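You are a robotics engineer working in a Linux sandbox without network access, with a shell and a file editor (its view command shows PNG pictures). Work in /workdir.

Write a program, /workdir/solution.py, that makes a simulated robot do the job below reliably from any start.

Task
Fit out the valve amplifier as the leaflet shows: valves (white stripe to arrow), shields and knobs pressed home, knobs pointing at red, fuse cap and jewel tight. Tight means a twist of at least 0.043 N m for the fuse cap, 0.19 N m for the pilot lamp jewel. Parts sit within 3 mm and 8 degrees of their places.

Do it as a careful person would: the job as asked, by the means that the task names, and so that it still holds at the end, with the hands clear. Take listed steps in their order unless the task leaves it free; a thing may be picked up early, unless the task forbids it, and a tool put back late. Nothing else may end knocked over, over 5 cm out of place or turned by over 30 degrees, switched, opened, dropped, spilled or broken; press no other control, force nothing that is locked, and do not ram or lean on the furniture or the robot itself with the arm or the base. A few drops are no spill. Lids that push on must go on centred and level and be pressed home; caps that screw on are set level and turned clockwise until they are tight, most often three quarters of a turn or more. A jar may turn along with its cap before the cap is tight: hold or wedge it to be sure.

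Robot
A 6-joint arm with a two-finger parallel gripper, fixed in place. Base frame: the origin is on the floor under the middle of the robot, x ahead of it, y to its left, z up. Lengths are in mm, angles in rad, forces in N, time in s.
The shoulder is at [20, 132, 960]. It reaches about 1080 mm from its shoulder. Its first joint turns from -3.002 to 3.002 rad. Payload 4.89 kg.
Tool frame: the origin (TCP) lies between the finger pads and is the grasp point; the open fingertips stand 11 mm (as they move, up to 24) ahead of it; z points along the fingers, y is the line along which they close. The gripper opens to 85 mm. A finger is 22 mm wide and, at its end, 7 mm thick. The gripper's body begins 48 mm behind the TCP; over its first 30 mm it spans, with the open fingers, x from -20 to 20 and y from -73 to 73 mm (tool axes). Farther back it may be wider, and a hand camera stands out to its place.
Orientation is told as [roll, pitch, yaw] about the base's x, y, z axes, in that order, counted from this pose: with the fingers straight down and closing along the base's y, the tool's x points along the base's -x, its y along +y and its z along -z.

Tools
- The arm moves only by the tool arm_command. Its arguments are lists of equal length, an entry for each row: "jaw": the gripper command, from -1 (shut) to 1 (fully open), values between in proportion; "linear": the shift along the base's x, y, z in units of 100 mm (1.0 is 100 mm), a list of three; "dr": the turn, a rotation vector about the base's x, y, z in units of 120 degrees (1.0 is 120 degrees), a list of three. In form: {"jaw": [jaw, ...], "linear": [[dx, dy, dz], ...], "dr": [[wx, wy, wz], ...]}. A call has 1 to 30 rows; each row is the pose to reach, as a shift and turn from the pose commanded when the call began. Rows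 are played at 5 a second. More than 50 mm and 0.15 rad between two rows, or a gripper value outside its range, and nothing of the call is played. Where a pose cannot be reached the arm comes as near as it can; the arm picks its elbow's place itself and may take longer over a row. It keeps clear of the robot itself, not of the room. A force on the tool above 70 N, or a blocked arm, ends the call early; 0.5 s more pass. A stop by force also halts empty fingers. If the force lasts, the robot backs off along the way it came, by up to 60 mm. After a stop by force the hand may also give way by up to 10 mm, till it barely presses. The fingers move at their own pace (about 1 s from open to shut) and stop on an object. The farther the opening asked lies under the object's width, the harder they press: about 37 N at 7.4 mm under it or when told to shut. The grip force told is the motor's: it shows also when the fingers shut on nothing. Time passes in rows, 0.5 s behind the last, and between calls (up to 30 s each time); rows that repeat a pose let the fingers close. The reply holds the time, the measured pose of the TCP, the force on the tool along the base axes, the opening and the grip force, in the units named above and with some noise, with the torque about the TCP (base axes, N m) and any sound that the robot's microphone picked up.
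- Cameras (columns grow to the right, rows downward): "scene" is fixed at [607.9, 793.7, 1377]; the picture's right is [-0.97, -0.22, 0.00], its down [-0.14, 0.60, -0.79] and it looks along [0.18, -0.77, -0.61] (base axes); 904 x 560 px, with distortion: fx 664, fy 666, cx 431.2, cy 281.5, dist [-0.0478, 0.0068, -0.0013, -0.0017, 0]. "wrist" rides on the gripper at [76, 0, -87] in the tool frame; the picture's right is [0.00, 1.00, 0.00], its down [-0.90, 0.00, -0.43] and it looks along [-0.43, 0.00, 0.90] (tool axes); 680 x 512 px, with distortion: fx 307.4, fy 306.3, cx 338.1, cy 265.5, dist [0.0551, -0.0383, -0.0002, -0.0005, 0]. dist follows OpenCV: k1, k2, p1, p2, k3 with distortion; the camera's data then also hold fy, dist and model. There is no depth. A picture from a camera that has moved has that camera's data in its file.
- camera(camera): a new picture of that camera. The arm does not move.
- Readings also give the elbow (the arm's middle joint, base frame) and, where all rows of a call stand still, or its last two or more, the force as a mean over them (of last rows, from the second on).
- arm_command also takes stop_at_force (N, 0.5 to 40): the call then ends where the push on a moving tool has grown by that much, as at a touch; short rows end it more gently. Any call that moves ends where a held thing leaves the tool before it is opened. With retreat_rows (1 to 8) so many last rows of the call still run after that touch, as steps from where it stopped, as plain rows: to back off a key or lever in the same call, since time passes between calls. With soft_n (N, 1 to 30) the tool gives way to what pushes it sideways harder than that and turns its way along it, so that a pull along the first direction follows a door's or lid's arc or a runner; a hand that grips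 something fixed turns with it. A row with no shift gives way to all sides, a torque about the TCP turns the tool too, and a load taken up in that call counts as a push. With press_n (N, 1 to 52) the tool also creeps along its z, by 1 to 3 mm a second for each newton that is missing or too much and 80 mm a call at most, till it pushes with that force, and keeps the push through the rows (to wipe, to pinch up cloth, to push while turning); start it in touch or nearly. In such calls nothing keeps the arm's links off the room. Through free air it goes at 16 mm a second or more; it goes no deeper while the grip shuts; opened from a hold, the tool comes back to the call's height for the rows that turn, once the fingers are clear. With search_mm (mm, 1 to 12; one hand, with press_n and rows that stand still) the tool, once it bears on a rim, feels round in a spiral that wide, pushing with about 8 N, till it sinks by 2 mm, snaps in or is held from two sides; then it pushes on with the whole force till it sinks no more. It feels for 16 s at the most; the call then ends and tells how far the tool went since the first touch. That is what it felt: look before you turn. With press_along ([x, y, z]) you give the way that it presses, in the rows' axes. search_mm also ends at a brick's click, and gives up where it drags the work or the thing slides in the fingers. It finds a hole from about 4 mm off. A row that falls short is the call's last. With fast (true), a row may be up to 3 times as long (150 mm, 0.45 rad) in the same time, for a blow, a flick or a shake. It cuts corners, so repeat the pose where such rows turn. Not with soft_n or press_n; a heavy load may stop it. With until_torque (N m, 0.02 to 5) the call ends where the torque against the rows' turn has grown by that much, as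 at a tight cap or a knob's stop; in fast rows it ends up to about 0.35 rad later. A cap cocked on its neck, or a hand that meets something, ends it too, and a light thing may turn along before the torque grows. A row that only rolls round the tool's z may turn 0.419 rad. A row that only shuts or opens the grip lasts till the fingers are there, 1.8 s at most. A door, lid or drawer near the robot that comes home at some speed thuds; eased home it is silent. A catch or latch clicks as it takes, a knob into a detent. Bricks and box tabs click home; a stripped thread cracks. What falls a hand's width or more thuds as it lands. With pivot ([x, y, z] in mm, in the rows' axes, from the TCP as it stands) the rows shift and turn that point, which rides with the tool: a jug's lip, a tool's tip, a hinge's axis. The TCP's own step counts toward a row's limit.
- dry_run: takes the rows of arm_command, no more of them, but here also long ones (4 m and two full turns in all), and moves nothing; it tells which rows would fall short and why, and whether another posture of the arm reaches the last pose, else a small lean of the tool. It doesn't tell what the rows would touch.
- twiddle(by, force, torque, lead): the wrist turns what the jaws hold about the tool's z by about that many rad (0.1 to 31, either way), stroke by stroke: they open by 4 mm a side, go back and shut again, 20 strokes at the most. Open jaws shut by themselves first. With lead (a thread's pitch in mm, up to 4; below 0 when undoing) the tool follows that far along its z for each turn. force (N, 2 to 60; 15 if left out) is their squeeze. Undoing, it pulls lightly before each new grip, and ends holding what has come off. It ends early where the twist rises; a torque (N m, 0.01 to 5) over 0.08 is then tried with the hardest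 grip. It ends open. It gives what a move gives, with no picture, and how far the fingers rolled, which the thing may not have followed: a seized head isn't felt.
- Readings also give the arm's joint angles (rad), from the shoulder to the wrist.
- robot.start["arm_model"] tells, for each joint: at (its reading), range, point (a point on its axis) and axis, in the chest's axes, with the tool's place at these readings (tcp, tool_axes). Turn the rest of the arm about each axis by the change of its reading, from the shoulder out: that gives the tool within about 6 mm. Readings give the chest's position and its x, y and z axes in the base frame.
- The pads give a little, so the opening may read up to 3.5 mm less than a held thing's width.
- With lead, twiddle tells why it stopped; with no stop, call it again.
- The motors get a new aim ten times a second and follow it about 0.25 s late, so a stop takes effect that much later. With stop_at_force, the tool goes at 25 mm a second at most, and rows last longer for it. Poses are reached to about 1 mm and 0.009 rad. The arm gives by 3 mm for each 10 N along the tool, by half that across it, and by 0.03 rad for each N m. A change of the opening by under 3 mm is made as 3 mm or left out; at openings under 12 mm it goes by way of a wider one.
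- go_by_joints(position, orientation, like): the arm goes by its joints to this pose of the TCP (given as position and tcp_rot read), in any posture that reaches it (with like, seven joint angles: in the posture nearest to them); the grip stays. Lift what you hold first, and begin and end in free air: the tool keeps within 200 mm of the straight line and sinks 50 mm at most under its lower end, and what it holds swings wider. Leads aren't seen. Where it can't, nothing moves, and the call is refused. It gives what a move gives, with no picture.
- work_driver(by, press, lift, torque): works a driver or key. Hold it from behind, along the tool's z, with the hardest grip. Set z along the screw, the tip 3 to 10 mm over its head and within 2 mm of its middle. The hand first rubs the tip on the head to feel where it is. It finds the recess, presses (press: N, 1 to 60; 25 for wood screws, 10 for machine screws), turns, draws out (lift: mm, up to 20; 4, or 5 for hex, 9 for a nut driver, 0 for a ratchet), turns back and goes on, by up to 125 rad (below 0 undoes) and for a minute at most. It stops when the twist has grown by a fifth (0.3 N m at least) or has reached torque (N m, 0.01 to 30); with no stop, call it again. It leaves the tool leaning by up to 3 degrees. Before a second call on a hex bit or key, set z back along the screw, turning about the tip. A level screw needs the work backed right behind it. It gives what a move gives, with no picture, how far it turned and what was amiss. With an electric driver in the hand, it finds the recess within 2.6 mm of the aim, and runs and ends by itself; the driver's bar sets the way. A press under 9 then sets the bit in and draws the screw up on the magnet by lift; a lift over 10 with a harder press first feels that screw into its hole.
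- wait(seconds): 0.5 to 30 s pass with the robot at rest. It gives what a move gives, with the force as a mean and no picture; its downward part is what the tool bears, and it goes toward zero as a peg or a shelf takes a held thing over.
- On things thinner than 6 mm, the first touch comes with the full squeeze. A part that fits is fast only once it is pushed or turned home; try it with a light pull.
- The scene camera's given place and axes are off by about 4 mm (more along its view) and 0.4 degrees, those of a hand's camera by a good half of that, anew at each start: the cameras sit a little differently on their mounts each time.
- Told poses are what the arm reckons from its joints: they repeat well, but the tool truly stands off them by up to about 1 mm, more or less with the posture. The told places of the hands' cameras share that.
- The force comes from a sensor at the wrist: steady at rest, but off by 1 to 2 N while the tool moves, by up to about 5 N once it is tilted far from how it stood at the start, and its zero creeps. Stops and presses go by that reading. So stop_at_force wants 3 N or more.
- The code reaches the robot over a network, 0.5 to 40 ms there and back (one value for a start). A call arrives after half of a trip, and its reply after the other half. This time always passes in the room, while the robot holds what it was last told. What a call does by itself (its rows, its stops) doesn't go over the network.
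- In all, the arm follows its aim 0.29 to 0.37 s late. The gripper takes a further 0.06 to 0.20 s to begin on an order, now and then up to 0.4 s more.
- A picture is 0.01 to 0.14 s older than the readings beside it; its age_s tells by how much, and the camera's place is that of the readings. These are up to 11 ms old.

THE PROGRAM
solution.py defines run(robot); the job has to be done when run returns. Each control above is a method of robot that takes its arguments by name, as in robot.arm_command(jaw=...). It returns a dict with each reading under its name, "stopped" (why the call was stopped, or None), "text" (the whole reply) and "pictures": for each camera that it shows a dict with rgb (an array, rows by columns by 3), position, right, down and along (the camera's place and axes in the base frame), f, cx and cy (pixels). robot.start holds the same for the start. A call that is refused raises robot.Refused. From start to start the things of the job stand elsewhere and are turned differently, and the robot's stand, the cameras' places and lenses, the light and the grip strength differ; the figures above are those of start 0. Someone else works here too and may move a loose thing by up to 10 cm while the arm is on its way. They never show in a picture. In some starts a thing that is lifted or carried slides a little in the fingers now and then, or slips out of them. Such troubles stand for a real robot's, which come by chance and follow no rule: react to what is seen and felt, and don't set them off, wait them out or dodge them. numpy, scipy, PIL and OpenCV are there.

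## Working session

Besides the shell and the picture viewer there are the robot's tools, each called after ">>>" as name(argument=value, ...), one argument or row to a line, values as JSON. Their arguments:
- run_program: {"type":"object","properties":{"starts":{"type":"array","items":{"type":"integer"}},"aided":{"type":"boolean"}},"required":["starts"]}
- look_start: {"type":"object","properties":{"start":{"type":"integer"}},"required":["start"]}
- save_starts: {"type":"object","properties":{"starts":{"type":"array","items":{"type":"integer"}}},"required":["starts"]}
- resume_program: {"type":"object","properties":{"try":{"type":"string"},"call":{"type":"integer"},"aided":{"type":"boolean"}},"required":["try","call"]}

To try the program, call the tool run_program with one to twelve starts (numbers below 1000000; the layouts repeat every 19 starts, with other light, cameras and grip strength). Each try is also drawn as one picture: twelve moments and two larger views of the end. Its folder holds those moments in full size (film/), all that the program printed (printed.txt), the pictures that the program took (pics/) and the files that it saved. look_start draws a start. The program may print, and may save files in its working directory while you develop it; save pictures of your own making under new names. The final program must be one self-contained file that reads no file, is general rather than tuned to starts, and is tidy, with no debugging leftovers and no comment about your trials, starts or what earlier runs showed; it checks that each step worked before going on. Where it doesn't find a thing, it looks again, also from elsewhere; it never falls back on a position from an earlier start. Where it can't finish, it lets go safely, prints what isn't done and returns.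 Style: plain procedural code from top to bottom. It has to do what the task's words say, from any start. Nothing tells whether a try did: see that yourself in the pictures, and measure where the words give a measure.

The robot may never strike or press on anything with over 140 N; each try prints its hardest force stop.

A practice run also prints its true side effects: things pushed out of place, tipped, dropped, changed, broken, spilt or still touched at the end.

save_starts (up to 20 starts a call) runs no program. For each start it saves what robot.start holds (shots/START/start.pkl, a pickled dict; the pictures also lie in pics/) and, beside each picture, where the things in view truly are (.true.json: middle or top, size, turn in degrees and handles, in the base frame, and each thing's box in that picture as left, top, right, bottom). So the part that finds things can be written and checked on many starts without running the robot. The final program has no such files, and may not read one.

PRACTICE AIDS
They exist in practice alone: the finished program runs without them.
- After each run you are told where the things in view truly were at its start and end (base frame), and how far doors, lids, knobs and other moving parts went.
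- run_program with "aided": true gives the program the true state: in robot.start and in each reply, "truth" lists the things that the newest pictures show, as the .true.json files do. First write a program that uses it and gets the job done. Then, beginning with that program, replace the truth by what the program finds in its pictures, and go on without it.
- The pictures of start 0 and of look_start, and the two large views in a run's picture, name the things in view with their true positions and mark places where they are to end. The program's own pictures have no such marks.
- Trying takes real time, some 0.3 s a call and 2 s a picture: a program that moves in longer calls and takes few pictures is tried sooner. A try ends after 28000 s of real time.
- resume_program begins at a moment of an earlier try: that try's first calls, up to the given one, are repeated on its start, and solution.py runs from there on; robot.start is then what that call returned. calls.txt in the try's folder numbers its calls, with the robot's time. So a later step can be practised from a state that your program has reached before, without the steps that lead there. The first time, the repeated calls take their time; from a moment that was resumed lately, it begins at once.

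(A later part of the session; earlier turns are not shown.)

```bash
cd /workdir; cat src/s_skills.py src/t_chassis.py src/u_run.py
```

```text
# ---------------------------------------------------------------- taking and letting go

def holds(job, part):
    return job.reply["opening"] > 1.8 and abs(job.reply["opening"] - span(part)) < (4.5 if stands(part.pose) and part.floor < DECK else 17)


def take(job, part, grasp):
    """Looks at the part once more from just above, and picks it up."""
    shape = KINDS[part.kind]
    above = max(shape.outline[-1][0] - shape.low + 10, 45)
    if travel(job, backed_off(part.pose @ grasp, above), span(part) + OPEN_BY) and still_there(job, part):
        tool = part.pose @ grasp
        move(job, within_reach(backed_off(tool, above - 5)))
        play(job, [within_reach(pose) for pose in line(job.aim, tool, 10)] + [tool], stop_at_force=8)
        if length(difference(job.aim, tool)[:3]) < 3:
            set_fingers(job, 0)
            if holds(job, part):
                part.grasp, job.held, job.dropped = grasp, part, None
                job.loose = [other for other in job.loose if other is not part]
                move(job, raised(job.aim, 22), step=8)
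                return holds(job, part)
            set_fingers(job, span(part) + OPEN_BY)
        move(job, within_reach(backed_off(job.aim, above)))
        job.upset.add(part.kind)
    job.misses.append(middle_of(part))
    job.in_doubt = True
    return False


def let_go(job):
    """Opens the fingers a little and draws them up off the part."""
    part, job.held = job.held, None
    shape = KINDS[part.kind]
    set_fingers(job, max(shape.width, job.reply["opening"]) + 9)
    clear = backed_off(job.aim, shape.outline[-1][0] - shape.low + 8)
    play(job, [within_reach(pose) for pose in line(job.aim, clear, 15)])


def height_over(job, goal):
    """How far the foot of the part in the hand is above its goal."""
    return (measured(job) @ inverse(job.held.grasp))[2, 3] - goal[2, 3]


def press(job, force, rows, **options):
    """Bears down with that force. Unless it searches, the hand also gives way to what pushes it sideways."""
    eased = job.aim if options else shift(*0.18 * felt(job)[:2], 0) @ job.aim
    play(job, [eased] * rows, press_n=force, press_along=[0, 0, -1], **options)


def feel_into(job, goal, entry, search=4):
    """Lowers the part in the hand onto its goal till it bears, and feels for the hole if it stands too high."""
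    tool = goal @ job.held.grasp
    above = raised(tool, job.aim[2, 3] - tool[2, 3] - 2)
    move(job, within_reach(above))
    play(job, [within_reach(pose) for pose in line(above, tool, 4)] + [raised(tool, -1)] * 2, stop_at_force=5)
    if height_over(job, goal) > entry:
        for rows, options in ((8, {}), (5, {}), (6, {"search_mm": search}), (5, {})):
            if height_over(job, goal) > entry and holds(job, job.held):
                press(job, 10 if options else 7, rows, **options)
        press(job, 1, 4)
    return height_over(job, goal) <= entry and holds(job, job.held)


def carry(job, goal):
    """Brings the part in the hand over its goal. Tells whether it arrives there."""
    part = job.held
    return travel(job, raised(goal @ part.grasp, KINDS[part.kind].rise + 12)) and holds(job, part)


def resting_places(job, part, lying=False):
    """Where a part can be put: standing valves and the fuse in a free hole of their block, all else on free mat."""
    if part.kind == "fuse" and not lying:
        spots = [block.pose[:3, 3] for block in job.blocks if block.kind == "fuse block"]
    elif part.kind in VALVES and not lying:
        spots = [hole for hole in block_holes(job)
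                 if all(other is part or length(other.pose[:3, 3] - hole) > 20 for other in job.loose)]
    else:
        grid = placed(job.bench, BENCH_SHEET[::8, ::8]).reshape(-1, 3)
        room = cKDTree(obstacles(job, part)[:, :2]).query(grid[:, :2])[0] - 30 * lying
        x, y, _ = np.abs(placed(inverse(job.chassis), grid)).T - 30 * lying
        free = (mat_margin(job, grid) > 35 + 30 * lying) & (room > 30) & ((x > 230) | (y > 145))
        free &= ~in_the_way(job, grid, 50 + 30 * lying)
        awkward = np.abs(length((grid - FIRST_JOINT)[:, :2]) - 650) + length(grid - job.chassis[:3, 3]) / 2 - 4 * np.minimum(room, 80)
        spots = grid[free][np.argsort(awkward[free])[:12:4]]
    if lying:
        stance = turn(0, 0, heading(job.bench[:, 0])) @ turn(0, -LYING_TILT[part.kind], 0) @ shift(*-corners_of(part.kind).mean(0))
    else:
        stance = turn(0, 0, heading(job.chassis[:, 0]))
    return [resting(part.kind, shift(*spot) @ stance, spot[2]) for spot in spots]


def put_down(job, places):
    """Stands the part in the hand on the handiest of these places, and lets go of it."""
    part, points = job.held, obstacles(job)
    shape = KINDS[part.kind]
    options = [min(((pose_cost(points, place @ turn(0, 0, spin) @ part.grasp, shape.width + 9, shape.rise)
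                     + abs(wrapped(spin)) * (part.kind == "knob"), place @ turn(0, 0, spin)) for spin in GRASP_TURNS),
                   key=lambda option: option[0]) for place in places]
    for cost, goal in sorted(options, key=lambda option: option[0])[:2]:
        if holds(job, part) and cost < np.inf and carry(job, goal):
            if feel_into(job, goal, 7 if part.kind in VALVES else 4.5 if part.kind == "fuse" else 30, 6):
                let_go(job)
                floor = floor_under(job, goal[:3, 3])
                job.loose.append(Record(kind=part.kind, pose=resting(part.kind, goal, floor), floor=floor, views=[], handled=True))
                return
    if holds(job, part):
        move(job, raised(job.aim, BENCH - job.aim[2, 3]), step=5, stop_at_force=4)
    let_go(job)
    job.in_doubt, job.dropped = True, part.kind
    job.upset.add(part.kind)


def relocate(job, part, places):
    """Takes a part to one of the places. Tells whether there is a way to try it."""
    if part.kind in SMALL and stands(places[0]) and 1 < tilt_of(part.pose) < 2.3:
        hold, beyond = shift(0, 0, KINDS[part.kind].hold), max(tilt_of(part.pose) - 1.7, 0)
        part.pose = nudged(part.pose @ hold, np.r_[0, 0, 0, -beyond * unit(swing(part.pose[:3, 2]))]) @ inverse(hold)
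        places = [raised(place, 4) for place in places]
    anywhere = not stands(places[0]) and part.kind not in SMALL
    plans = [plan_grasp(job, part, places, False, slide) for slide in ((0, -12, 12, -24, -32) if anywhere else (0,))]
    if any(plans):
        take(job, part, min(filter(None, plans), key=lambda plan: plan.cost).grasp)
        if job.held:
            put_down(job, places)
    return any(plans)


def sweeps_for(job, part):
    """Ways to sweep a fallen part with the shut fingers to where it can be gripped, the best first."""
    points, (top, radius) = obstacles(job, part), np.max(KINDS[part.kind].outline, axis=0)
    axis = placed(part.pose, lattice(0, 0, np.linspace(-PINS * (part.kind in VALVES), top, 9)))
    along = turn(0, 0, heading(job.chassis[:, 0] if stands(part.pose) else part.pose[:, 2]))
    grips = [shift(*point) @ along @ turn(0, nod, 0) @ turn(0, 0, roll) @ FINGERS_DOWN @ shift(0, 0, -20)
             for point in axis[2:7] for nod in (0, -0.4, 0.4) for roll in (0, np.pi)]
    walls, options = cKDTree(points[points[:, 2] > part.floor + 14][:, :2]), []
    for quarter, on_top in ((0, False), (2, False), (1, False), (3, False), (1, True), (3, True)):
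        frame = shift(*axis[4]) @ along @ turn(0, 0, quarter * np.pi / 2)
        back = -2 if on_top else -radius - 12 if quarter % 2 else placed(inverse(frame), axis)[:, 0].min() - 12
        tip = frame @ shift(back, 0, radius - 4 if on_top else part.floor + radius - 2 - axis[4, 2])
        tools = [tip @ shift(-3 * abs(np.cos(roll)), -18 * lean, 0) @ turn(lean, nod, 0) @ turn(0, 0, roll) @ FINGERS_DOWN @ shift(0, 0, -fingertip(0))
                 for lean in (0, -0.15, 0.15, -0.35, 0.35) for nod in (0, -0.3, 0.3, -0.6, 0.6) for roll in GRASP_TURNS[::9]]
        costs = np.array([pose_cost(points, tool, 0, 40) for tool in tools])
        for distance in (26,) if on_top else range(15, 181, 15):
            sweep = shift(*frame[:3, 0] * distance)
            moved = axis + sweep[:3, 3] / (2 if on_top else 1)
            room = np.minimum(walls.query(moved[1:-1, :2])[0] - radius, 30)
            off_mat = part.floor == BENCH and mat_margin(job, moved).min() < 10
            if room.min() < -12 or off_mat or (floor_under(job, moved[2:7]) != part.floor).any():
                break
            costs = np.maximum(costs, [cost < np.inf and pose_cost(points, sweep @ tool, 0, 40) for cost, tool in zip(costs, tools)])
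            grip = min([12] + [pose_cost(points, sweep @ grip, span(part) + OPEN_BY, 25) for grip in grips])
            options.append(Record(cost=costs.min() / 3 + grip - room.mean() / 5 + distance / 25, frees=grip < 12,
                                  tool=tools[np.argmin(costs)], by=sweep))
    return sorted((option for option in options if option.cost < np.inf), key=lambda option: option.cost)


def coax(job, sweeps):
    """Pushes or rolls a fallen part out of a tight spot, mostly by the best of these sweeps."""
    job.sweeps += 1
    sweep = sweeps[0 if job.sweeps % 3 else job.sweeps % len(sweeps)]
    if travel(job, within_reach(raised(sweep.tool, 40)), 0):
        if not move(job, sweep.tool, step=5, stop_at_force=4):
            move(job, raised(job.aim, -2.5))
        move(job, sweep.by @ job.aim, step=4, stop_at_force=10)
        move(job, within_reach(shift(*-3 * unit(sweep.by[:3, 3])) @ raised(job.aim, 40)), step=10)


def move_away(job, part, spot=None):
    """Takes a part to a resting place, farther from the spot if one is given, and standing if that can be done."""
    for lying in (False,) if stands(part.pose) else (True,) if part.floor == DECK else (False, True):
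        places = [place for place in resting_places(job, part, lying)
                  if spot is None or length(place[:3, 3] - spot) > length(part.pose[:3, 3] - spot) + 20]
        if places and relocate(job, part, places):
            return True
    return False


def set_aside(job, part):
    """Puts a part where it is easy to take. Failing that, sweeps it into the open or moves a neighbour out of the way."""
    spot = middle_of(part)
    if missed_at(job, spot) < 3 and move_away(job, part):
        return
    sweeps = [] if stands(part.pose) and part.kind not in SMALL else sweeps_for(job, part)
    if not any(sweep.frees for sweep in sweeps):
        for other in sorted(job.loose, key=lambda other: length(middle_of(other) - spot)):
            if other is not part and length(middle_of(other) - spot) < 130 and (not look_closely(job, other) or move_away(job, other, spot)):
                return
    if sweeps:
        coax(job, sweeps)
    job.in_doubt, job.misses = True, []


def take_stock(job):
    """Looks over everything again. A dropped part is first sought on the deck, the less strictly the longer it stays lost."""
    strictness = 1
    for _ in range(12):
        part = job.dropped and fallen_on_deck(job, watch_deck(job), job.dropped, strictness)
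        if part:
            set_aside(job, part)
        elif not survey(job):
            break
        elif job.dropped and missing(job, job.dropped) and strictness > 0.5:
            strictness *= 0.6
        else:
            return True
    return False


# ---------------------------------------------------------------- fitting

def press_home(job, goal):
    """Presses the part in the hand down till it snaps in, or at least resists a light pull."""
    shape = KINDS[job.held.kind]
    for extra in (0, 8):
        if "snap" not in job.heard and (not extra or height_over(job, goal) <= shape.entry):
            press(job, shape.push + extra, 14)
            press(job, 1, 6)
    if "snap" in job.heard or height_over(job, goal) > 4:
        return "snap" in job.heard
    move(job, raised(job.aim, 1.5))
    fast = felt(job)[2] < -2.5
    press(job, shape.push, 14)
    press(job, 1, 6)
    return fast


def stroke_range(job, axis):
    """How far the hand may turn back and forth about an upright axis from where it is."""
    points, width, ends = obstacles(job, job.held), KINDS[job.held.kind].width + 9, []
    limit = max(pose_cost(points, job.aim, width, 0) + 1.5, 3)
    for sense in (1, -1):
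        angle = 0.0
        while abs(angle) < 1.0:
            cost = pose_cost(points, axis @ turn(0, 0, angle + 0.1 * sense) @ inverse(axis) @ job.aim, width, 0)
            if cost == np.inf or cost > limit and abs(angle) > 0.25:
                break
            angle += 0.1 * sense
        ends.append(angle)
    return ends


def screw_tight(job):
    """Seats the part in the hand on its thread and turns it clockwise, stroke by stroke, till it is tight."""
    press(job, 4, 6)
    press(job, 2, 4)
    kind, start = job.held.kind, job.aim
    axis, wide = shift(*(start @ inverse(job.held.grasp))[:3, 3]), KINDS[kind].width + 9
    back, forth = stroke_range(job, axis)
    arc = [axis @ turn(0, 0, angle) @ inverse(axis) @ start for angle in np.arange(back, forth - 0.01, -0.1)]
    at, turned, ease = int(round(back / 0.1)), 0.0, np.zeros(2)
    for _ in range(45):
        moved = shift(*ease, -min(turned / (2 * np.pi), 2))
        stroke = [moved @ pose for pose in arc]
        ease = ease + 0.05 * felt(job)[:2]
        whole = play(job, stroke[at:], until_torque=TIGHT[kind] / 2 + 0.17)
        if (not whole or twist(job, axis) > 0.07) and bears_twist(job, moved @ axis):
            return True
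        turned, at, ease = turned - difference(stroke[at], job.aim)[5], 0, ease + 0.05 * felt(job)[:2]
        way = stroke[int(np.argmin([length(difference(pose, job.aim)[3:]) for pose in stroke]))::-1]
        play(job, [job.aim] + way + way[-1:] * 2, [wide] * (len(way) + 2) + [0])
        if turned > 20 or not holds(job, job.held):
            break
    return False


def twist(job, axis):
    """The torque with which the part in the hand resists being turned clockwise about an upright axis."""
    return felt(job)[5] - np.cross((axis - job.aim)[:3, 3] / 1000, felt(job)[:3])[2]


def bears_twist(job, axis):
    """Leans on the part in the hand a little further. Tells whether it resists with more than it needs to be tight."""
    enough = TIGHT[job.held.kind] + 0.1
    for _ in range(3):
        move(job, axis @ turn(0, 0, -0.02 - TIGHT[job.held.kind] / 6) @ inverse(axis) @ job.aim)
        if twist(job, axis) > enough and move(job, job.aim) and twist(job, axis) > enough - 0.04:
            return True
    return False


def fit(job, part, plan):
    """One attempt to fetch a part and fit it. A part that doesn't go in is put down again."""
    shape, seat = KINDS[part.kind], inverse(job.chassis) @ plan.goal
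    done = take(job, part, plan.grasp) and carry(job, plan.goal)
    if done:
        locate_chassis(job, [take_picture(job)], (4,))
        goal, job.heard = job.chassis @ seat, ""
        done = feel_into(job, goal, shape.entry)
        if shape.push:
            done = holds(job, part) and height_over(job, goal) < shape.entry + 26 and press_home(job, goal)
        elif done and part.kind in TIGHT:
            done = screw_tight(job)
    if done:
        let_go(job)
    elif job.held:
        put_down(job, resting_places(job, part))
    return done


def plan_fit(job, part, place):
    if not stands(part.pose):
        return None
    return plan_grasp(job, part, [job.chassis @ shift(*place)], part.kind in KEYED)


def carry_out(job, kind, place):
    """Fits a part of this kind at its place, looking round and trying again where that is needed."""
    job.clear_deck = watch_deck(job)
    for attempt in range(20):
        if (job.in_doubt or all(part.kind != kind for part in job.loose)) and not take_stock(job):
            break
        plans = [(plan_fit(job, part, place), part) for part in job.loose if part.kind == kind]
        if not plans:
            job.misses = []
            continue
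        _, part = sorted(plans, key=lambda pair: pair[0].cost if pair[0] else np.inf)[attempt // 3 % len(plans)]
        ready = look_closely(job, part) and (kind not in VALVES or stands(part.pose) and find_stripe(job, part))
        if job.in_doubt:
            continue
        plan = plan_fit(job, part, place) if ready else None
        if plan is None:
            set_aside(job, part)
        elif fit(job, part, plan):
            job.fitted.append((kind, place))
            return True
        elif kind == "fuse cap" and kind in job.upset and not job.in_doubt:
            job.loose[-1].pose = end_for_end(job.loose[-1])
    return False


# ---------------------------------------------------------------- bringing the chassis within reach

def all_in_reach(chassis, most):
    """Whether, with the chassis at this pose, the hand can get at every place in its turn at no more than this cost."""
    for number, (kind, place) in enumerate(STEPS):
        points = obstacles(Record(chassis=chassis, blocks=[], loose=[], fitted=STEPS[:number], clutter=np.zeros((0, 3)), wall=NO_WALL))
        rounds = ([grasp_pose(kind, about, tilt) for about in GRASP_TURNS] for tilt in UPRIGHT_TILTS)
        if not any(arrival_costs(points, kind, chassis @ shift(*place), grasps[9::18] if kind == "knob" else grasps).min() < most
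                   for grasps in rounds):
            return False
    return True


def pull_needed(job):
    """How far the chassis has to come, transformers first, for the arm to reach all its places."""
    if job.chassis[:3, 1] @ outward(job.chassis[:3, 3]) > 0 or all_in_reach(job.chassis, 3.5):
        return 0
    return next((distance for distance in range(5, 140, 5) if all_in_reach(job.chassis @ shift(0, distance, 0), 2.5)), 140) + 2


def in_the_way(job, points, margin):
    """Which points lie within the margin of where the chassis, or a block that it shoves along, has yet to go."""
    lanes = [(-180, 180, 0, 95 + job.pull)]
    for block in job.blocks:
        x, y, _ = placed(inverse(job.chassis) @ block.pose, corners_of(block.kind)).T
        shove = max((front - y.min() for left, right, back, front in lanes
                     if x.max() > left - 10 and x.min() < right + 10 and y.max() > back), default=0)
        if shove > 0:
            lanes.append((x.min(), x.max(), y.mean(), y.max() + shove))
    x, y, _ = placed(inverse(job.chassis), points).T
    return np.any([(x > left - margin) & (x < right + margin) & (y > back) & (y < front + margin)
                   for left, right, back, front in lanes], axis=0)


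def must_go_first(job, part):
    """Whether the pull would run into a part on the mat, or leave no room to take it."""
    corners, after = placed(part.pose, corners_of(part.kind)), Record(**vars(job))
    after.chassis = job.chassis @ shift(0, job.pull + 8, 0)
    if part.floor != BENCH or not in_the_way(job, corners, 60).any():
        return False
    return in_the_way(job, corners, 15).any() or not plan_grasp(after, part, resting_places(job, part, not stands(part.pose)), False)


def pull_chassis(job):
    """Takes the chassis by its small transformer and slides it towards the robot."""
    tool = min((job.chassis @ shift(-10, 68, 29) @ turn(0, 0, yaw) @ FINGERS_DOWN for yaw in (0, np.pi)),
               key=lambda pose: abs(arm_posture(pose).roll))
    if travel(job, within_reach(raised(tool, 60)), 70) and move(job, tool, step=10, stop_at_force=8):
        set_fingers(job, 0)
        if abs(job.reply["opening"] - 48) < 6:
            move(job, shift(*job.chassis[:3, 1] * (job.pull + 9)) @ tool, step=3)
            move(job, shift(*difference(job.aim, measured(job))[:3]) @ job.aim, step=3)
            job.chassis = shift(*difference(tool, measured(job))[:2], 0) @ job.chassis
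        set_fingers(job, 70)
    move(job, within_reach(raised(job.aim, 60)), step=20)
    job.in_doubt = True


def bring_within_reach(job):
    """Draws the chassis nearer if the arm can't reach all its places, first clearing its way."""
    job.pull = pull_needed(job)
    job.clear_deck = job.pull and watch_deck(job)
    for _ in range(12):
        if not job.pull:
            break
        blocking = [part for part in job.loose if must_go_first(job, part)]
        tallest = max(blocking, key=lambda part: placed(part.pose, corners_of(part.kind))[:, 2].max(), default=None)
        if tallest is None:
            pull_chassis(job)
        elif look_closely(job, tallest):
            set_aside(job, tallest)
        if job.in_doubt:
            job.pull = pull_needed(job) if take_stock(job) else 0
    job.pull = 0


def push_chassis_back(job, home):
    """Slides the chassis back with both fingertips on its rear wall, if it stands far from where it was."""
    for _ in range(5):
        away = placed(inverse(job.chassis), home[:3, 3])
        if length(away) < 42 or away[1] > -20:
            break
        wall = job.chassis @ shift(-10, 95, -14) @ turn(0, 0, -np.pi / 2)
        before, touching, after = (wall @ shift(x - 14, 0, 0) @ turn(0, -0.35, 0) @ FINGERS_DOWN for x in (-10, 0, -away[1] - 5))
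        if travel(job, raised(before, 40), 85) and move(job, before, step=10, stop_at_force=8):
            move(job, after, step=1)
            job.chassis = job.chassis @ shift(0, difference(touching, measured(job))[:3] @ job.chassis[:3, 1], 0)
            move(job, shift(*job.chassis[:3, 1] * 30) @ job.aim, step=6)
    return length(job.chassis[:3, 3] - home[:3, 3]) < 50


# ---------------------------------------------------------------- the job

def run(robot):
    job = Record(robot=robot, reply=robot.start, width=85, held=None, heard="", tare=np.zeros(6), mount=np.zeros(6),
                 chassis=shift(2000, 0, DECK), bench=None, blocks=[], loose=[], fitted=[], clutter=np.zeros((0, 3)),
                 wall=NO_WALL, clear_deck=None, dropped=None, upset=set(VALVES), surveys=0, sweeps=0, misses=[], in_doubt=True, pull=0)
    job.aim = measured(job)
    try:
        if survey(job):
            home = job.chassis
            bring_within_reach(job)
            for kind, place in STEPS:
                if not carry_out(job, kind, place):
                    break
            if not push_chassis_back(job, home):
                print("Not done: the chassis isn't back in its place.")
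            travel(job, within_reach(job.bench @ shift(-260, 0, 260) @ FINGERS_DOWN), 85)
        else:
            print("The chassis can't be found.")
    except robot.Refused as refusal:
        print("The robot refused a move:", refusal)
        if job.held:
            put_down(job, [])
    for number, (kind, _) in enumerate(STEPS, 1):
        if number > len(job.fitted):
            print(f"Not done: part {number} of {len(STEPS)}, a {kind}.")
```

```bash
cd /workdir; cat dev/f.sh; cat dev/drop.py; cat dev/spy.py | head -150; tail -60 runs/026_start91/log.txt | cut -c1-230
```

```text
f () 
{ 
    sed 's/the force on the tool changed by as much a/FORCE/; s/stopped in row/st/; s/mean force/mF/; s/, /,/g' runs/$1/log.txt | awk -v a=$2 -v b=$3 '{t=$1+0} t>0{on=(t>=a&&t<=b)} on' | grep -v '^>> locate' | cut -c1-${4:-175}
}

# ---- dev: let parts fall on purpose
CHANCE={'preamp valve':.1,'power valve':.15,'rectifier valve':.1,'shield':.8,'fuse':.5,'fuse cap':.8,'jewel':.8,'knob':.6}
DROP=Record(rng=None,seen=set(),now=False)
_carry=carry
def carry(job,goal):
    if DROP.rng is None: DROP.rng=np.random.default_rng(int(abs(job.robot.start['pictures']['scene']['f'])*100))
    if who(1)=='fit' and len(job.fitted) not in DROP.seen:
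        DROP.seen.add(len(job.fitted)); DROP.now=DROP.rng.random()<CHANCE[job.held.kind]
    return _carry(job,goal)
_play2=play
def wrapper(job,poses,widths=None,**o):
    if not DROP.now: return _play2(job,poses,widths,**o)
    DROP.now=False; over=np.array([floor_under(job,(p@inverse(job.held.grasp))[:3,3])==DECK for p in poses]); w=np.where(over,.7/max(over.sum(),1),.3/max((~over).sum(),1))
    k=max(DROP.rng.choice(len(poses),p=w/w.sum())-1,0); poses=poses[:k+4]; kind=job.held.kind
    _play2(job,poses,[0]*k+[span(job.held)+14]*(len(poses)-k)); _play2(job,[job.aim],[span(job.held)+14]); _play2(job,line(job.aim,within_reach(raised(job.aim,25)))); _play2(job,[job.aim],[0])
    log('NOTE DROP',kind,job.reply['t']); SPY.notes.append('DROP'); return False
play=wrapper


# ======== dev logging only
import pickle, time, inspect, traceback
np.set_printoptions(suppress=True,precision=1,linewidth=250)
LOG=open('log.txt','w'); SPY=Record(n=0,step=-1,since=0,truth=[],off=np.zeros(3),notes=[])
def log(*a): print(*a,file=LOG,flush=True)
def note(*a): log('NOTE',*a); SPY.notes.append(' '.join(map(str,a)))
def who(k=2): return '<'.join([f.function for f in inspect.stack(0)[2:8] if f.function not in ('wrapper','<listcomp>')][:k])
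def brief(t): return f"{t['name']} {t['centre']} y{t['yaw']} t{t.get('tilt')}"
def versus(kind,P):
    c=placed(P,(0,2.7*(kind=='knob'),(KINDS[kind].outline[-1][0]-PINS*(kind in VALVES))/2)) if kind in KINDS else P[:3,3]-(0,0,9)
    T=[t for t in SPY.truth if TRUE_KIND.get(t['name'],t['name'])==kind]
    if not T: return None
    t=min(T,key=lambda t:length(c-t['centre']))
    return np.r_[t['centre']+SPY.off-c,np.degrees(wrapped(np.radians(t['yaw'])-heading(P[:,0])))*(kind in KEYED and P[2,2]>.99),t.get('tilt',0)-np.degrees(np.arccos(min(P[2,2],1)))]
def take_picture(job, camera="wrist"):
    r=job.robot.camera(camera=camera); tag='watch' if 'watch' in who(2) else {'look_from':'survey','still_there':'close','fit':'held','look_at':'at'}.get(who(1),camera)
    pic=dict(r['pictures'][camera]); pic['tool']=measured(job); pic['truth']=r.get('truth'); pic['opening']=job.reply['opening']
    pic['held']=(job.held.kind,job.held.grasp) if job.held else None; pic['mount']=job.mount; pic['known']=known_things(job); pic['fitted']=list(job.fitted); pic['bench']=job.bench; pic['wall']=job.wall
    pic['rgb']=cv2.imencode('.png',pic['rgb'])[1]
    pickle.dump(pic,open(f's{SPY.n:03d}{tag}.pkl','wb')); log('PIC',SPY.n,tag); SPY.n+=1
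    SPY.truth=(SPY.truth if tag in ('survey','watch') else [])+(r.get('truth') or [])
    if job.held:
        e=versus(job.held.kind,measured(job)@inverse(job.held.grasp)); log('INHAND',e)
        if e is not None and (length(e[:3])>3 or abs(e[3])>4 or abs(e[4])>3): note('inhand',job.held.kind,e,job.reply['t'])
    return view_of(job,r['pictures'][camera],camera)
_play=play
def play(job,poses,widths=None,**o):
    ok=_play(job,poses,widths,**o); r=job.reply
    skip=('t:','position','tcp_rot','force:','torque:','opening','gripper_force','joint','elbow','chest','mean force','stops so far','hardest press')
    e=difference(poses[-1],measured(job)); txt=' | '.join(l[:110] for l in r['text'].split('\n') if not l.startswith(skip))
    log(r['t'],who(),len(poses),{k:v for k,v in o.items() if k!='press_along'} or '',r['position'],'e',np.round(e[:3],1).tolist(),round(float(length(e[3:])),3),'F',r['force'],'Tz',r['torque'][2],'op',r['opening'],txt)
    if (not ok and not o) or any(w in txt for w in ('thud','crack','left the tool')): note(r['t'],who(),txt[:120])
    if len(job.fitted)!=SPY.step: SPY.step,SPY.since=len(job.fitted),r['t']
    if r['t']-SPY.since>1300: raise RuntimeError('stuck')
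    return ok
def spy(name,show):
    f=globals()[name]
    def wrapper(*a,**k):
        t0=time.process_time()
        if name in ('survey','watch_deck'): SPY.truth=[]
        if name=='carry_out': log('=====',*a[1:])
        r=f(*a,**k); log('>>',name,'%.1fs'%(time.process_time()-t0),show(r,*a)); return r
    globals()[name]=wrapper
def tell(th): return f"{th.kind} {th.pose[:3,3]} t{np.degrees(np.arccos(min(th.pose[2,2],1))):.0f} err {versus(th.kind,th.pose)}"
def show_survey(r,job):
    T=[t for t in SPY.truth if t['name']=='amplifier chassis']
    if T: SPY.off=job.chassis[:3,3]-true_pose(T[-1])[:3,3]
    miss=[k for k in PIECES if missing(job,k)]
    if job.surveys or miss: note('survey',*miss)
    for th in job.blocks+job.loose:
        e=versus(th.kind,th.pose)
        if e is not None and (length(e[:3])>5 or abs(e[4])>6): note('misplaced',tell(th))
    return f"{r} {job.chassis[:3,3]} off {SPY.off} mount {job.mount*[1,1,1,1e3,1e3,1e3]} clutter {len(job.clutter)}"+''.join(f"\n    {tell(th)} {getattr(th,'trust',0):.2f}" for th in job.blocks+job.loose)
spy('survey',show_survey)
spy('locate_chassis',lambda r,*a:r)
spy('look_closely',lambda r,job,p:(r or note('gone',p.kind,versus(p.kind,p.pose),job.reply['t']),tell(p)))
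spy('find_stripe',lambda r,job,p:(r or note('nostripe',job.reply['t']),tell(p)))
spy('pull_needed',lambda r,job:r and note('pull',r))
spy('set_aside',lambda r,job,p:note('aside'+'?'*job.in_doubt))
spy('fit',lambda r,job,p,plan:(r or note('FAIL',p.kind[:6],int(job.reply['t'])),'cost %.1f tilt %.0f'%(plan.cost,np.degrees(np.arccos(-plan.grasp[2,2])))))
spy('carry_out',lambda r,*a:r)
_run=run
def run(robot):
    try: _run(robot)
    except Exception: traceback.print_exc(file=LOG); print(traceback.format_exc()[-160:])
    print('; '.join(SPY.notes)[:450],'| cpu %.0f'%time.process_time())
spy('still_there',lambda r,job,p:(r or note('notthere',p.kind,versus(p.kind,p.pose),job.reply['t']),))
spy('fallen_on_deck',lambda r,job,V,k,s:(r and note('deck',versus(r.kind,r.pose),'%.2f'%(r.evidence/r.area)),r and tell(r)))
spy('relocate',lambda r,job,p,pl:(r,len(pl),r or p.floor<DECK or note('NOGRASP')))
spy('watch_deck',lambda r,job:'')
spy('coax',lambda r,job,p:note('coax',p[0].frees,p[0].by[:2,3]))

import builtins
def print(*a,**k):  # quiet
    if 'file' in k or not str(a[0]).startswith('Not done: part') or not getattr(SPY,'said',0): builtins.print(*a,**k)
    SPY.said=getattr(SPY,'said',0) or ('file' not in k and str(a[0]).startswith('Not done: part'))
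>> fallen_on_deck 0.7s (None, 'jewel [755.5  99.3 796.6] t9 err [-0.4  0.2  1.  -0.  -9.2]')
NOTE NOGRASP
>> relocate 1.1s (False, 3, None)
2547.3 travel<coax 31  [739.4, 100.3, 873.3] e [-0.1, -0.1, 0.0] 0.006 F [0.2, 0.9, -0.7] Tz -0.08 op 0.0 
2550.0 move<coax 10 {'stop_at_force': 4} [739.0, 100.7, 835.7] e [-0.5, 0.3, 2.4] 0.006 F [0.7, 1.1, 0.0] Tz -0.07 op 0.0 stopped in row 10: the force on the tool changed by as much as was asked; the commanded pose now lies on the
2551.1 move<coax 2  [739.0, 100.8, 835.6] e [0.0, 0.1, 2.4] 0.002 F [-0.2, 1.1, 3.1] Tz -0.07 op 0.0 
2552.5 move<coax 8 {'stop_at_force': 10} [740.8, 108.5, 835.3] e [-3.2, -17.7, 2.1] 0.002 F [0.3, 5.0, 2.6] Tz -0.05 op 0.0 stopped in row 5: the force on the tool changed by as much as was asked; the commanded pose now lies on th
2554.4 move<coax 6  [739.9, 102.7, 873.0] e [-0.3, -2.9, -2.3] 0.002 F [0.6, 1.2, -1.3] Tz -0.12 op 0.0 
NOTE coax False [ 5.  25.5]
>> coax 0.1s None
NOTE aside?
>> set_aside 2.7s None
2562.2 travel<look_from 26  [812.7, 220.5, 974.3] e [0.2, -0.1, -0.7] 0.003 F [0.0, -0.1, -0.4] Tz -0.01 op 85.1 
PIC 299 watch
2568.1 travel<look_from 22  [782.8, 267.4, 984.1] e [0.3, -0.4, -0.9] 0.007 F [0.8, 0.3, 0.0] Tz -0.03 op 85.1 
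PIC 300 watch
2570.9 travel<look_from 10  [803.4, 69.4, 985.5] e [0.0, 0.5, 0.5] 0.003 F [0.1, 0.6, -0.5] Tz -0.04 op 85.1 
PIC 301 watch
2576.7 travel<look_from 22  [822.9, 121.3, 975.3] e [-0.1, 0.1, 0.3] 0.007 F [0.6, 0.5, -0.1] Tz -0.02 op 85.1 
PIC 302 watch
>> watch_deck 0.3s 
NOTE deck [-0.   0.1  0.   0.   0. ] 0.69
>> fallen_on_deck 0.6s (None, 'jewel [753.8  99.7 797.5] t0 err [-0.   0.1  0.   0.   0. ]')
2585.1 travel<take 27  [754.0, 100.0, 868.2] e [0.2, 0.3, 0.2] 0.008 F [0.5, 0.3, 0.0] Tz -0.01 op 33.1 
>> still_there 0.0s (True,)
2586.2 move<take 2  [754.0, 99.7, 863.3] e [0.2, 0.0, 0.3] 0.008 F [0.5, 0.6, -0.1] Tz -0.04 op 33.1 
2588.7 take<relocate 6 {'stop_at_force': 8} [754.0, 99.8, 823.3] e [0.2, 0.1, 0.3] 0.008 F [0.2, 0.3, 0.1] Tz -0.01 op 33.1 
2590.2 set_fingers<take 1  [754.0, 100.4, 823.3] e [0.2, 0.7, 0.3] 0.008 F [0.5, 2.8, 0.4] Tz -0.03 op 20.1 
2591.6 move<take 4  [753.6, 99.4, 844.9] e [-0.2, -0.3, -0.1] 0.008 F [0.3, 0.2, 0.1] Tz -0.02 op 0.0 stopped in row 4: the held thing left the tool; the commanded pose is now the measured one
NOTE 2591.6 move<take stopped in row 4: the held thing left the tool; the commanded pose is now the measured one
2593.1 set_fingers<let_go 1  [753.8, 99.6, 845.0] e [0.2, 0.2, 0.1] 0.0 F [0.5, 0.4, -0.1] Tz -0.03 op 28.9 
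2594.2 let_go<put_down 2  [753.9, 99.5, 868.0] e [0.3, 0.1, -0.4] 0.0 F [0.6, 0.1, -0.6] Tz -0.04 op 28.9 
>> relocate 0.2s (True, 3, True)
NOTE aside?
>> set_aside 0.2s None
2601.3 travel<look_from 24  [812.2, 220.4, 975.0] e [-0.3, -0.2, 0.0] 0.006 F [0.4, 0.2, -0.2] Tz -0.03 op 85.1 
PIC 303 watch
2607.1 travel<look_from 22  [782.4, 268.0, 984.9] e [-0.1, 0.2, -0.1] 0.005 F [0.4, 0.0, -0.6] Tz -0.03 op 85.1 
PIC 304 watch
2610.1 travel<look_from 11  [803.4, 69.0, 984.6] e [0.0, 0.1, -0.4] 0.005 F [0.2, 0.3, -0.2] Tz -0.04 op 85.1 
PIC 305 watch
2615.9 travel<look_from 22  [823.0, 120.9, 975.5] e [0.0, -0.3, 0.5] 0.003 F [0.3, 0.3, -0.2] Tz -0.03 op 85.1 
PIC 306 watch
>> watch_deck 0.2s 
NOTE deck [0.1 0.3 0.  0.  0. ] 0.69
>> fallen_on_deck 0.6s (None, 'jewel [753.7  99.4 797.5] t0 err [0.1 0.3 0.  0.  0. ]')
2624.3 travel<take 27  [754.0, 99.4, 867.6] e [0.3, -0.0, -0.4] 0.002 F [0.7, 0.1, 0.2] Tz -0.03 op 33.8 
>> still_there 0.0s (True,)
2625.4 move<take 2  [754.1, 99.2, 862.7] e [0.4, -0.2, -0.3] 0.002 F [0.1, 0.0, 0.1] Tz 0.0 op 33.8 
2627.9 take<relocate 6 {'stop_at_force': 8} [753.6, 99.2, 823.4] e [-0.1, -0.2, 0.4] 0.002 F [0.8, 0.3, 0.2] Tz -0.02 op 33.8 
2629.4 set_fingers<take 1  [753.9, 100.5, 823.5] e [0.2, 1.1, 0.5] 0.005 F [0.7, 3.3, 0.4] Tz -0.02 op 20.1 
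2630.8 move<take 4  [753.7, 99.7, 845.2] e [0.0, 0.3, 0.2] 0.004 F [0.4, 0.2, -0.4] Tz -0.04 op 0.0 stopped in row 4: the held thing left the tool; the commanded pose is now the measured one
NOTE 2630.8 move<take stopped in row 4: the held thing left the tool; the commanded pose is now the measured one
2632.4 set_fingers<let_go 1  [753.8, 99.6, 845.2] e [0.1, -0.1, 0.0] 0.002 F [0.3, -0.1, -0.5] Tz -0.04 op 28.9 
2633.5 let_go<put_down 2  [753.5, 99.6, 868.4] e [-0.2, -0.1, -0.3] 0.0 F [0.1, 0.4, -0.5] Tz -0.03 op 28.9 
>> relocate 0.2s (True, 3, True)
NOTE aside?
>> set_aside 0.2s None
>> carry_out 57.9s False
2638.2 travel<run 16  [546.6, 147.5, 999.6] e [0.2, -0.3, -0.4] 0.003 F [1.1, 0.1, 0.1] Tz -0.03 op 85.1 
```

```bash
cd /workdir; grep -n "=====\|NOTE" runs/026_start91/log.txt | cut -c1-170 | sed -n 1,75p
```

```text
43:===== preamp valve (-145, 0, 4)
78:===== preamp valve (-75, 0, 4)
105:NOTE DROP preamp valve 172.1
108:NOTE FAIL preamp 175
119:NOTE deck [-2.4  0.   0.4 -0.   1.8] 0.78
133:NOTE aside?
154:NOTE survey
186:NOTE aside
217:===== shield (-145, 0, 1)
241:NOTE DROP shield 415.9
244:NOTE FAIL shield 419
275:NOTE survey
312:===== shield (-75, 0, 1)
343:NOTE aside
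361:NOTE aside
377:NOTE DROP shield 664.4
380:NOTE FAIL shield 667
391:NOTE deck [-1.  -0.7  1.  -0.   0. ] 0.88
405:NOTE aside?
426:NOTE survey
462:===== power valve (-5, 0, 4)
497:===== power valve (60, 0, 4)
523:NOTE aside
554:===== rectifier valve (135, 0, 4)
589:===== fuse (135, -60, -1)
621:===== fuse cap (135, -60, 13)
642:NOTE 1136.8 travel<carry heard: thud
646:NOTE DROP fuse cap 1140.0
649:NOTE FAIL fuse c 1142
680:NOTE survey
704:NOTE FAIL fuse c 1236
735:NOTE survey
757:NOTE coax True [-7.6 12.9]
759:NOTE aside?
790:NOTE survey
814:NOTE FAIL fuse c 1431
845:NOTE survey
873:NOTE aside
917:===== jewel (65, -60, 3)
932:NOTE notthere jewel [-31.1 -93.   -0.5   0.    0. ] 1684.8
934:NOTE FAIL jewel 1684
955:NOTE survey
977:NOTE DROP jewel 1745.2
980:NOTE FAIL jewel 1747
1011:NOTE survey
1012:NOTE misplaced jewel [584.3  19.3 753.6] t124 err [-2.2  3.9 -0.9  0.  56.2]
1040:NOTE aside
1044:NOTE gone jewel [ 21.7 -13.2  -0.5  -0.  124. ] 1864.5
1065:NOTE survey
1093:NOTE aside
1165:NOTE 2141.4 travel<carry stopped in row 4: the held thing left the tool; the commanded pose is now the measured one
1168:NOTE FAIL jewel 2144
1179:NOTE deck [-0.   0.1  0.6  0.   0. ] 0.70
1187:NOTE 2182.3 move<take stopped in row 4: the held thing left the tool; the commanded pose is now the measured one
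1191:NOTE aside?
1202:NOTE deck [-0.   0.1  0.   0.   0. ] 0.69
1210:NOTE 2222.1 move<take stopped in row 4: the held thing left the tool; the commanded pose is now the measured one
1214:NOTE aside?
1225:NOTE deck [-0.3  0.3  1.2 -0.  -8.1] 0.80
1227:NOTE NOGRASP
1234:NOTE coax False [-16.5 -20.1]
1236:NOTE aside?
1247:NOTE deck [-0.3  0.3  1.1 -0.  -8.4] 0.79
1249:NOTE NOGRASP
1256:NOTE coax False [-16.8 -19.9]
1258:NOTE aside?
1269:NOTE deck [-0.   0.1  0.   0.   0. ] 0.69
1277:NOTE 2349.1 move<take stopped in row 4: the held thing left the tool; the commanded pose is now the measured one
1281:NOTE aside?
1292:NOTE deck [-0.4  0.4  1.   0.  -9.6] 0.79
1294:NOTE NOGRASP
1301:NOTE coax False [-22.2 -13.5]
1303:NOTE aside?
1314:NOTE deck [0.1 0.3 0.6 0.  0. ] 0.69
1322:NOTE 2432.2 move<take stopped in row 4: the held thing left the tool; the commanded pose is now the measured one
```

```bash
cd /workdir; . dev/f.sh; f 026_start91 1930 2146 150 | cut -c1-150
```

```text
1930.1 travel<take 35  [724.8,-119.0,809.0] e [0.1,0.5,-0.6] 0.005 F [2.2,1.3,-1.4] Tz -0.38 op 33.4 
PIC 255 close
>> still_there 0.1s (True,)
1931.3 move<take 2  [724.7,-119.2,804.3] e [-0.0,0.3,-0.3] 0.006 F [2.2,1.2,-1.3] Tz -0.36 op 33.4 
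1933.8 take<relocate 6 {'stop_at_force': 8} [724.7,-119.3,764.6] e [-0.0,0.2,0.0] 0.006 F [2.2,0.6,-1.2] Tz -0.31 op 33.4 
1935.3 set_fingers<take 1  [724.6,-119.3,764.7] e [-0.1,0.2,0.1] 0.004 F [2.1,1.2,-0.9] Tz -0.36 op 19.4 
1936.8 move<take 4  [724.7,-119.3,786.1] e [-0.0,0.2,-0.5] 0.004 F [2.0,1.3,-1.7] Tz -0.37 op 19.4 
1944.6 travel<carry 31  [699.6,-108.5,793.7] e [-0.4,0.7,0.3] 0.003 F [1.7,1.3,-1.8] Tz -0.27 op 19.4 
1945.7 move<feel_into 2  [699.5,-108.6,791.6] e [-0.5,0.6,0.2] 0.003 F [1.3,1.2,-1.5] Tz -0.24 op 19.4 
1948.2 feel_into<put_down 9 {'stop_at_force': 5} [699.6,-108.6,765.0] e [-0.4,0.6,0.6] 0.003 F [1.6,1.7,-0.6] Tz -0.29 op 19.4 
1949.3 set_fingers<let_go 1  [699.4,-108.7,764.5] e [-0.6,0.5,0.1] 0.006 F [1.0,1.0,0.1] Tz -0.27 op 28.1 
1950.4 let_go<put_down 2  [699.3,-108.8,787.9] e [-0.7,0.4,-0.0] 0.003 F [1.4,1.2,-1.5] Tz -0.25 op 28.1 
>> relocate 1.4s (True,3,True)
NOTE aside
>> set_aside 1.4s None
1955.4 travel<look_at 16  [789.6,-129.1,840.4] e [-0.2,0.2,-0.2] 0.005 F [0.1,0.2,0.1] Tz 0.0 op 75.2 
PIC 256 at
>> look_closely 0.1s (True,'jewel [ 709.1 -112.4  740. ] t0 err [-0.3  0.2 -0.5  0.   0. ]')
1958.8 travel<take 9  [709.1,-112.8,810.1] e [-0.0,-0.4,-0.4] 0.003 F [0.3,0.3,0.3] Tz -0.02 op 33.1 
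PIC 257 close
>> still_there 0.1s (True,)
1960.0 move<take 2  [709.1,-112.7,805.3] e [-0.0,-0.3,-0.2] 0.003 F [0.4,0.3,0.5] Tz -0.02 op 33.1 
1962.5 take<fit 6 {'stop_at_force': 8} [709.2,-112.0,765.9] e [0.1,0.4,0.4] 0.003 F [0.3,0.3,-0.1] Tz -0.01 op 33.1 
1964.0 set_fingers<take 1  [709.2,-112.0,766.0] e [0.1,0.4,0.5] 0.003 F [0.3,0.3,-0.1] Tz -0.01 op 20.1 
1965.5 move<take 4  [709.2,-111.8,787.7] e [0.1,0.6,0.2] 0.003 F [0.4,0.5,-0.4] Tz -0.01 op 20.1 
1969.3 travel<carry 15  [754.3,99.8,851.6] e [0.0,0.5,0.1] 0.003 F [0.5,-0.1,0.2] Tz 0.01 op 20.1 
PIC 258 held
INHAND [-1.5 -1.  -0.6  0.  -0.2]
1970.5 move<feel_into 2  [754.3,99.6,849.7] e [-0.0,0.2,0.2] 0.003 F [0.3,0.2,0.0] Tz 0.0 op 20.1 
1972.8 feel_into<fit 9 {'stop_at_force': 5} [754.8,100.5,825.9] e [0.5,1.1,3.4] 0.005 F [0.6,1.0,0.4] Tz -0.03 op 20.1 st 9: FORCEs was asked; the com
1974.7 press<screw_tight 6 {'press_n': 4} [754.8,100.5,825.9] e [-0.0,-0.2,0.0] 0.002 F [-0.5,0.5,4.4] Tz -0.04 op 20.1 
1976.2 press<screw_tight 4 {'press_n': 2} [754.7,100.5,825.9] e [0.1,-0.1,0.0] 0.002 F [0.0,0.8,2.7] Tz -0.02 op 20.1 
1978.4 screw_tight<fit 7 {'until_torque': 0.265} [754.6,100.4,825.9] e [-0.1,-0.2,0.0] 0.006 F [0.5,-0.9,2.6] Tz 0.02 op 20.1 
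1984.3 screw_tight<fit 20  [754.2,100.4,825.7] e [-0.6,-0.0,-0.2] 0.006 F [0.2,0.1,-0.1] Tz -0.01 op 20.1 
1988.4 screw_tight<fit 17 {'until_torque': 0.265} [754.0,100.5,825.5] e [-0.7,-0.1,-0.3] 0.008 F [0.3,0.6,-0.3] Tz 0.0 op 20.1 
1994.3 screw_tight<fit 20  [754.2,100.5,825.8] e [-0.6,0.1,-0.0] 0.007 F [0.5,0.1,0.1] Tz 0.0 op 20.1 
1998.4 screw_tight<fit 17 {'until_torque': 0.265} [754.1,100.4,825.5] e [-0.5,-0.2,-0.0] 0.007 F [0.1,-0.2,-0.1] Tz 0.0 op 20.1 
2004.3 screw_tight<fit 20  [754.4,100.4,825.0] e [-0.3,-0.1,-0.5] 0.006 F [0.5,0.3,0.5] Tz 0.0 op 20.1 
2008.5 screw_tight<fit 17 {'until_torque': 0.265} [754.2,100.5,824.8] e [-0.4,-0.1,-0.5] 0.007 F [0.2,0.2,-0.2] Tz 0.01 op 20.1 
2014.4 screw_tight<fit 20  [754.5,100.6,825.1] e [-0.2,0.1,-0.2] 0.004 F [0.3,0.1,0.1] Tz -0.02 op 20.1 
2018.5 screw_tight<fit 17 {'until_torque': 0.265} [754.4,100.4,824.9] e [-0.2,-0.3,-0.1] 0.002 F [0.5,0.3,0.2] Tz 0.01 op 20.1 
2024.2 screw_tight<fit 20  [754.3,100.6,824.4] e [-0.4,0.1,-0.6] 0.004 F [0.1,0.6,0.2] Tz -0.01 op 20.1 
2028.3 screw_tight<fit 17 {'until_torque': 0.265} [754.1,100.4,824.2] e [-0.5,-0.3,-0.6] 0.004 F [0.3,0.5,0.1] Tz 0.0 op 20.1 
2034.2 screw_tight<fit 20  [754.3,100.6,824.4] e [-0.4,0.1,-0.4] 0.006 F [0.2,0.2,-0.2] Tz 0.0 op 20.1 
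2038.3 screw_tight<fit 17 {'until_torque': 0.265} [754.1,100.4,824.2] e [-0.5,-0.4,-0.3] 0.005 F [0.3,0.2,-0.3] Tz -0.01 op 20.1 
2044.0 screw_tight<fit 20  [754.3,100.4,823.8] e [-0.4,-0.2,-0.7] 0.007 F [0.0,0.5,-0.2] Tz 0.0 op 20.1 
2048.1 screw_tight<fit 17 {'until_torque': 0.265} [754.2,100.2,823.5] e [-0.3,-0.6,-0.8] 0.006 F [0.0,0.2,0.0] Tz 0.01 op 20.1 
2054.0 screw_tight<fit 20  [754.8,101.5,824.5] e [0.2,0.9,0.2] 0.005 F [-0.2,0.9,0.6] Tz 0.0 op 19.8 
2056.3 screw_tight<fit 17 {'until_torque': 0.265} [755.1,100.7,824.5] e [0.6,-0.1,0.5] 0.955 F [0.1,0.3,0.0] Tz -0.15 op 19.8 st 9: the torque grew by
2057.4 move<bears_twist 2  [755.1,100.7,824.5] e [0.0,0.0,0.0] 0.021 F [0.5,0.3,-0.2] Tz 0.22 op 19.8 
2058.5 move<bears_twist 2  [755.1,100.7,824.4] e [0.0,0.0,-0.1] 0.005 F [0.3,0.2,-0.2] Tz 0.22 op 19.8 
2059.7 move<bears_twist 2  [755.0,100.7,824.4] e [-0.1,0.0,-0.1] 0.007 F [0.2,0.2,-0.2] Tz 0.29 op 19.8 
2064.0 screw_tight<fit 12  [754.7,100.7,823.7] e [0.1,0.0,-0.3] 0.007 F [0.2,0.1,0.3] Tz -0.02 op 20.1 
2065.1 screw_tight<fit 17 {'until_torque': 0.265} [754.7,100.7,823.6] e [0.3,-0.2,-0.3] 1.561 F [0.2,0.6,-0.1] Tz -0.22 op 20.1 st 4: the torque grew 
2066.2 move<bears_twist 2  [754.8,100.8,823.6] e [0.1,0.1,0.0] 0.021 F [0.5,0.3,-0.1] Tz 0.28 op 20.1 
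2067.3 move<bears_twist 2  [754.8,100.8,823.6] e [0.0,0.0,0.0] 0.007 F [0.6,0.2,-0.1] Tz 0.24 op 20.1 
2068.4 move<bears_twist 2  [754.9,100.8,823.6] e [0.1,0.0,0.0] 0.004 F [0.5,0.4,-0.1] Tz 0.2 op 20.1 
2071.3 screw_tight<fit 6  [754.8,100.9,823.7] e [0.3,0.2,-0.2] 0.012 F [0.1,0.7,0.0] Tz 0.01 op 20.1 
2075.4 screw_tight<fit 17 {'until_torque': 0.265} [754.2,100.7,823.7] e [-0.2,-0.2,-0.2] 0.015 F [0.2,0.0,-0.2] Tz 0.34 op 20.1 
2076.5 move<bears_twist 2  [754.2,100.7,823.7] e [0.0,-0.0,0.0] 0.004 F [0.2,0.0,-0.3] Tz 0.29 op 20.1 
2077.6 move<bears_twist 2  [754.2,100.7,823.7] e [0.0,-0.0,0.0] 0.003 F [0.3,0.3,-0.3] Tz 0.25 op 20.1 
2078.7 move<bears_twist 2  [754.2,100.7,823.7] e [0.0,-0.1,0.0] 0.008 F [0.3,0.5,-0.3] Tz 0.22 op 20.1 
2084.8 screw_tight<fit 20  [754.6,100.5,824.2] e [0.1,-0.3,0.3] 0.013 F [2.4,-1.1,0.0] Tz 0.06 op 20.1 
2088.9 screw_tight<fit 17 {'until_torque': 0.265} [753.7,101.0,824.3] e [-0.7,-0.0,0.4] 0.012 F [-2.1,-1.1,0.6] Tz 0.32 op 20.1 
2090.0 move<bears_twist 2  [753.7,100.9,824.3] e [-0.0,-0.1,0.0] 0.006 F [0.2,-0.2,0.0] Tz 0.27 op 20.1 
2091.1 move<bears_twist 2  [753.7,100.9,824.3] e [-0.0,-0.2,0.0] 0.006 F [-0.1,0.1,0.2] Tz 0.18 op 20.1 
2092.2 move<bears_twist 2  [753.7,100.8,824.3] e [-0.0,-0.3,0.0] 0.009 F [0.2,0.3,-0.2] Tz 0.21 op 20.1 
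2098.3 screw_tight<fit 20  [754.7,100.8,823.5] e [0.2,-0.0,-0.4] 0.01 F [1.0,-0.2,0.1] Tz 0.0 op 19.8 
2102.4 screw_tight<fit 17 {'until_torque': 0.265} [754.3,100.4,823.7] e [-0.2,-0.6,-0.2] 0.01 F [-0.7,-2.2,0.2] Tz 0.34 op 20.1 
2103.6 move<bears_twist 2  [754.3,100.4,823.6] e [0.0,-0.0,-0.1] 0.006 F [-3.1,-3.0,0.5] Tz 0.27 op 20.1 
2104.7 move<bears_twist 2  [754.5,100.3,823.6] e [0.3,-0.1,-0.1] 0.007 F [-1.6,-2.9,-0.3] Tz 0.25 op 20.1 
2105.8 move<bears_twist 2  [754.1,100.7,823.7] e [-0.1,0.2,0.0] 0.005 F [-0.5,-1.9,0.2] Tz 0.18 op 20.1 
2111.7 screw_tight<fit 20  [755.4,101.5,824.5] e [0.8,0.7,0.6] 0.012 F [0.0,0.2,0.2] Tz 0.06 op 19.8 
2115.8 screw_tight<fit 17 {'until_torque': 0.265} [754.1,100.8,824.1] e [-0.4,-0.1,0.2] 0.01 F [0.1,0.3,0.2] Tz 0.33 op 20.1 
2116.9 move<bears_twist 2  [754.0,100.8,824.1] e [-0.1,-0.0,0.0] 0.002 F [0.0,0.0,-0.1] Tz 0.26 op 20.1 
2118.0 move<bears_twist 2  [754.1,100.9,824.1] e [0.0,0.0,0.0] 0.004 F [0.2,0.2,0.3] Tz 0.23 op 20.1 
2119.1 move<bears_twist 2  [754.1,100.9,824.1] e [0.0,0.0,0.0] 0.0 F [0.0,0.5,-0.3] Tz 0.19 op 20.1 
2124.8 screw_tight<fit 20  [754.7,101.0,823.5] e [0.1,0.3,-0.4] 0.01 F [0.2,0.0,0.4] Tz 0.01 op 19.8 
2129.0 screw_tight<fit 17 {'until_torque': 0.265} [754.3,100.3,823.7] e [-0.1,-0.6,-0.2] 0.011 F [0.3,0.4,-0.2] Tz 0.34 op 20.1 
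2130.1 move<bears_twist 2  [754.3,100.3,823.7] e [0.0,-0.0,0.0] 0.007 F [0.4,0.4,-0.2] Tz 0.29 op 20.1 
2132.1 move<bears_twist 2  [754.2,100.4,823.7] e [-0.0,0.1,0.0] 0.006 F [-0.6,0.6,-0.5] Tz 0.12 op 20.1 
2133.2 move<bears_twist 2  [754.3,100.3,823.7] e [0.1,-0.0,0.0] 0.003 F [-0.3,-0.3,-0.4] Tz 0.22 op 20.1 
2140.1 screw_tight<fit 20  [754.8,101.2,825.4] e [0.3,0.4,1.5] 0.012 F [-0.3,-0.1,1.9] Tz 0.05 op 20.1 
2141.4 travel<carry 20  [753.5,97.7,869.4] e [38.6,213.7,75.9] 1.313 F [0.1,0.7,-0.5] Tz -0.02 op 0.0 st 4: the held thing left the tool; the commande
NOTE 2141.4 travel<carry st 4: the held thing left the tool; the commanded pose is now the measured one
2142.9 set_fingers<let_go 1  [753.4,97.6,869.4] e [-0.1,-0.1,0.0] 0.002 F [0.1,0.6,-0.6] Tz -0.01 op 28.9 
2144.0 let_go<put_down 2  [753.5,97.4,893.2] e [0.0,-0.3,0.3] 0.002 F [-0.1,0.2,-0.5] Tz -0.03 op 28.9 
NOTE FAIL jewel 2144
>> fit 0.9s (None,'cost 0.4 tilt 0')
```

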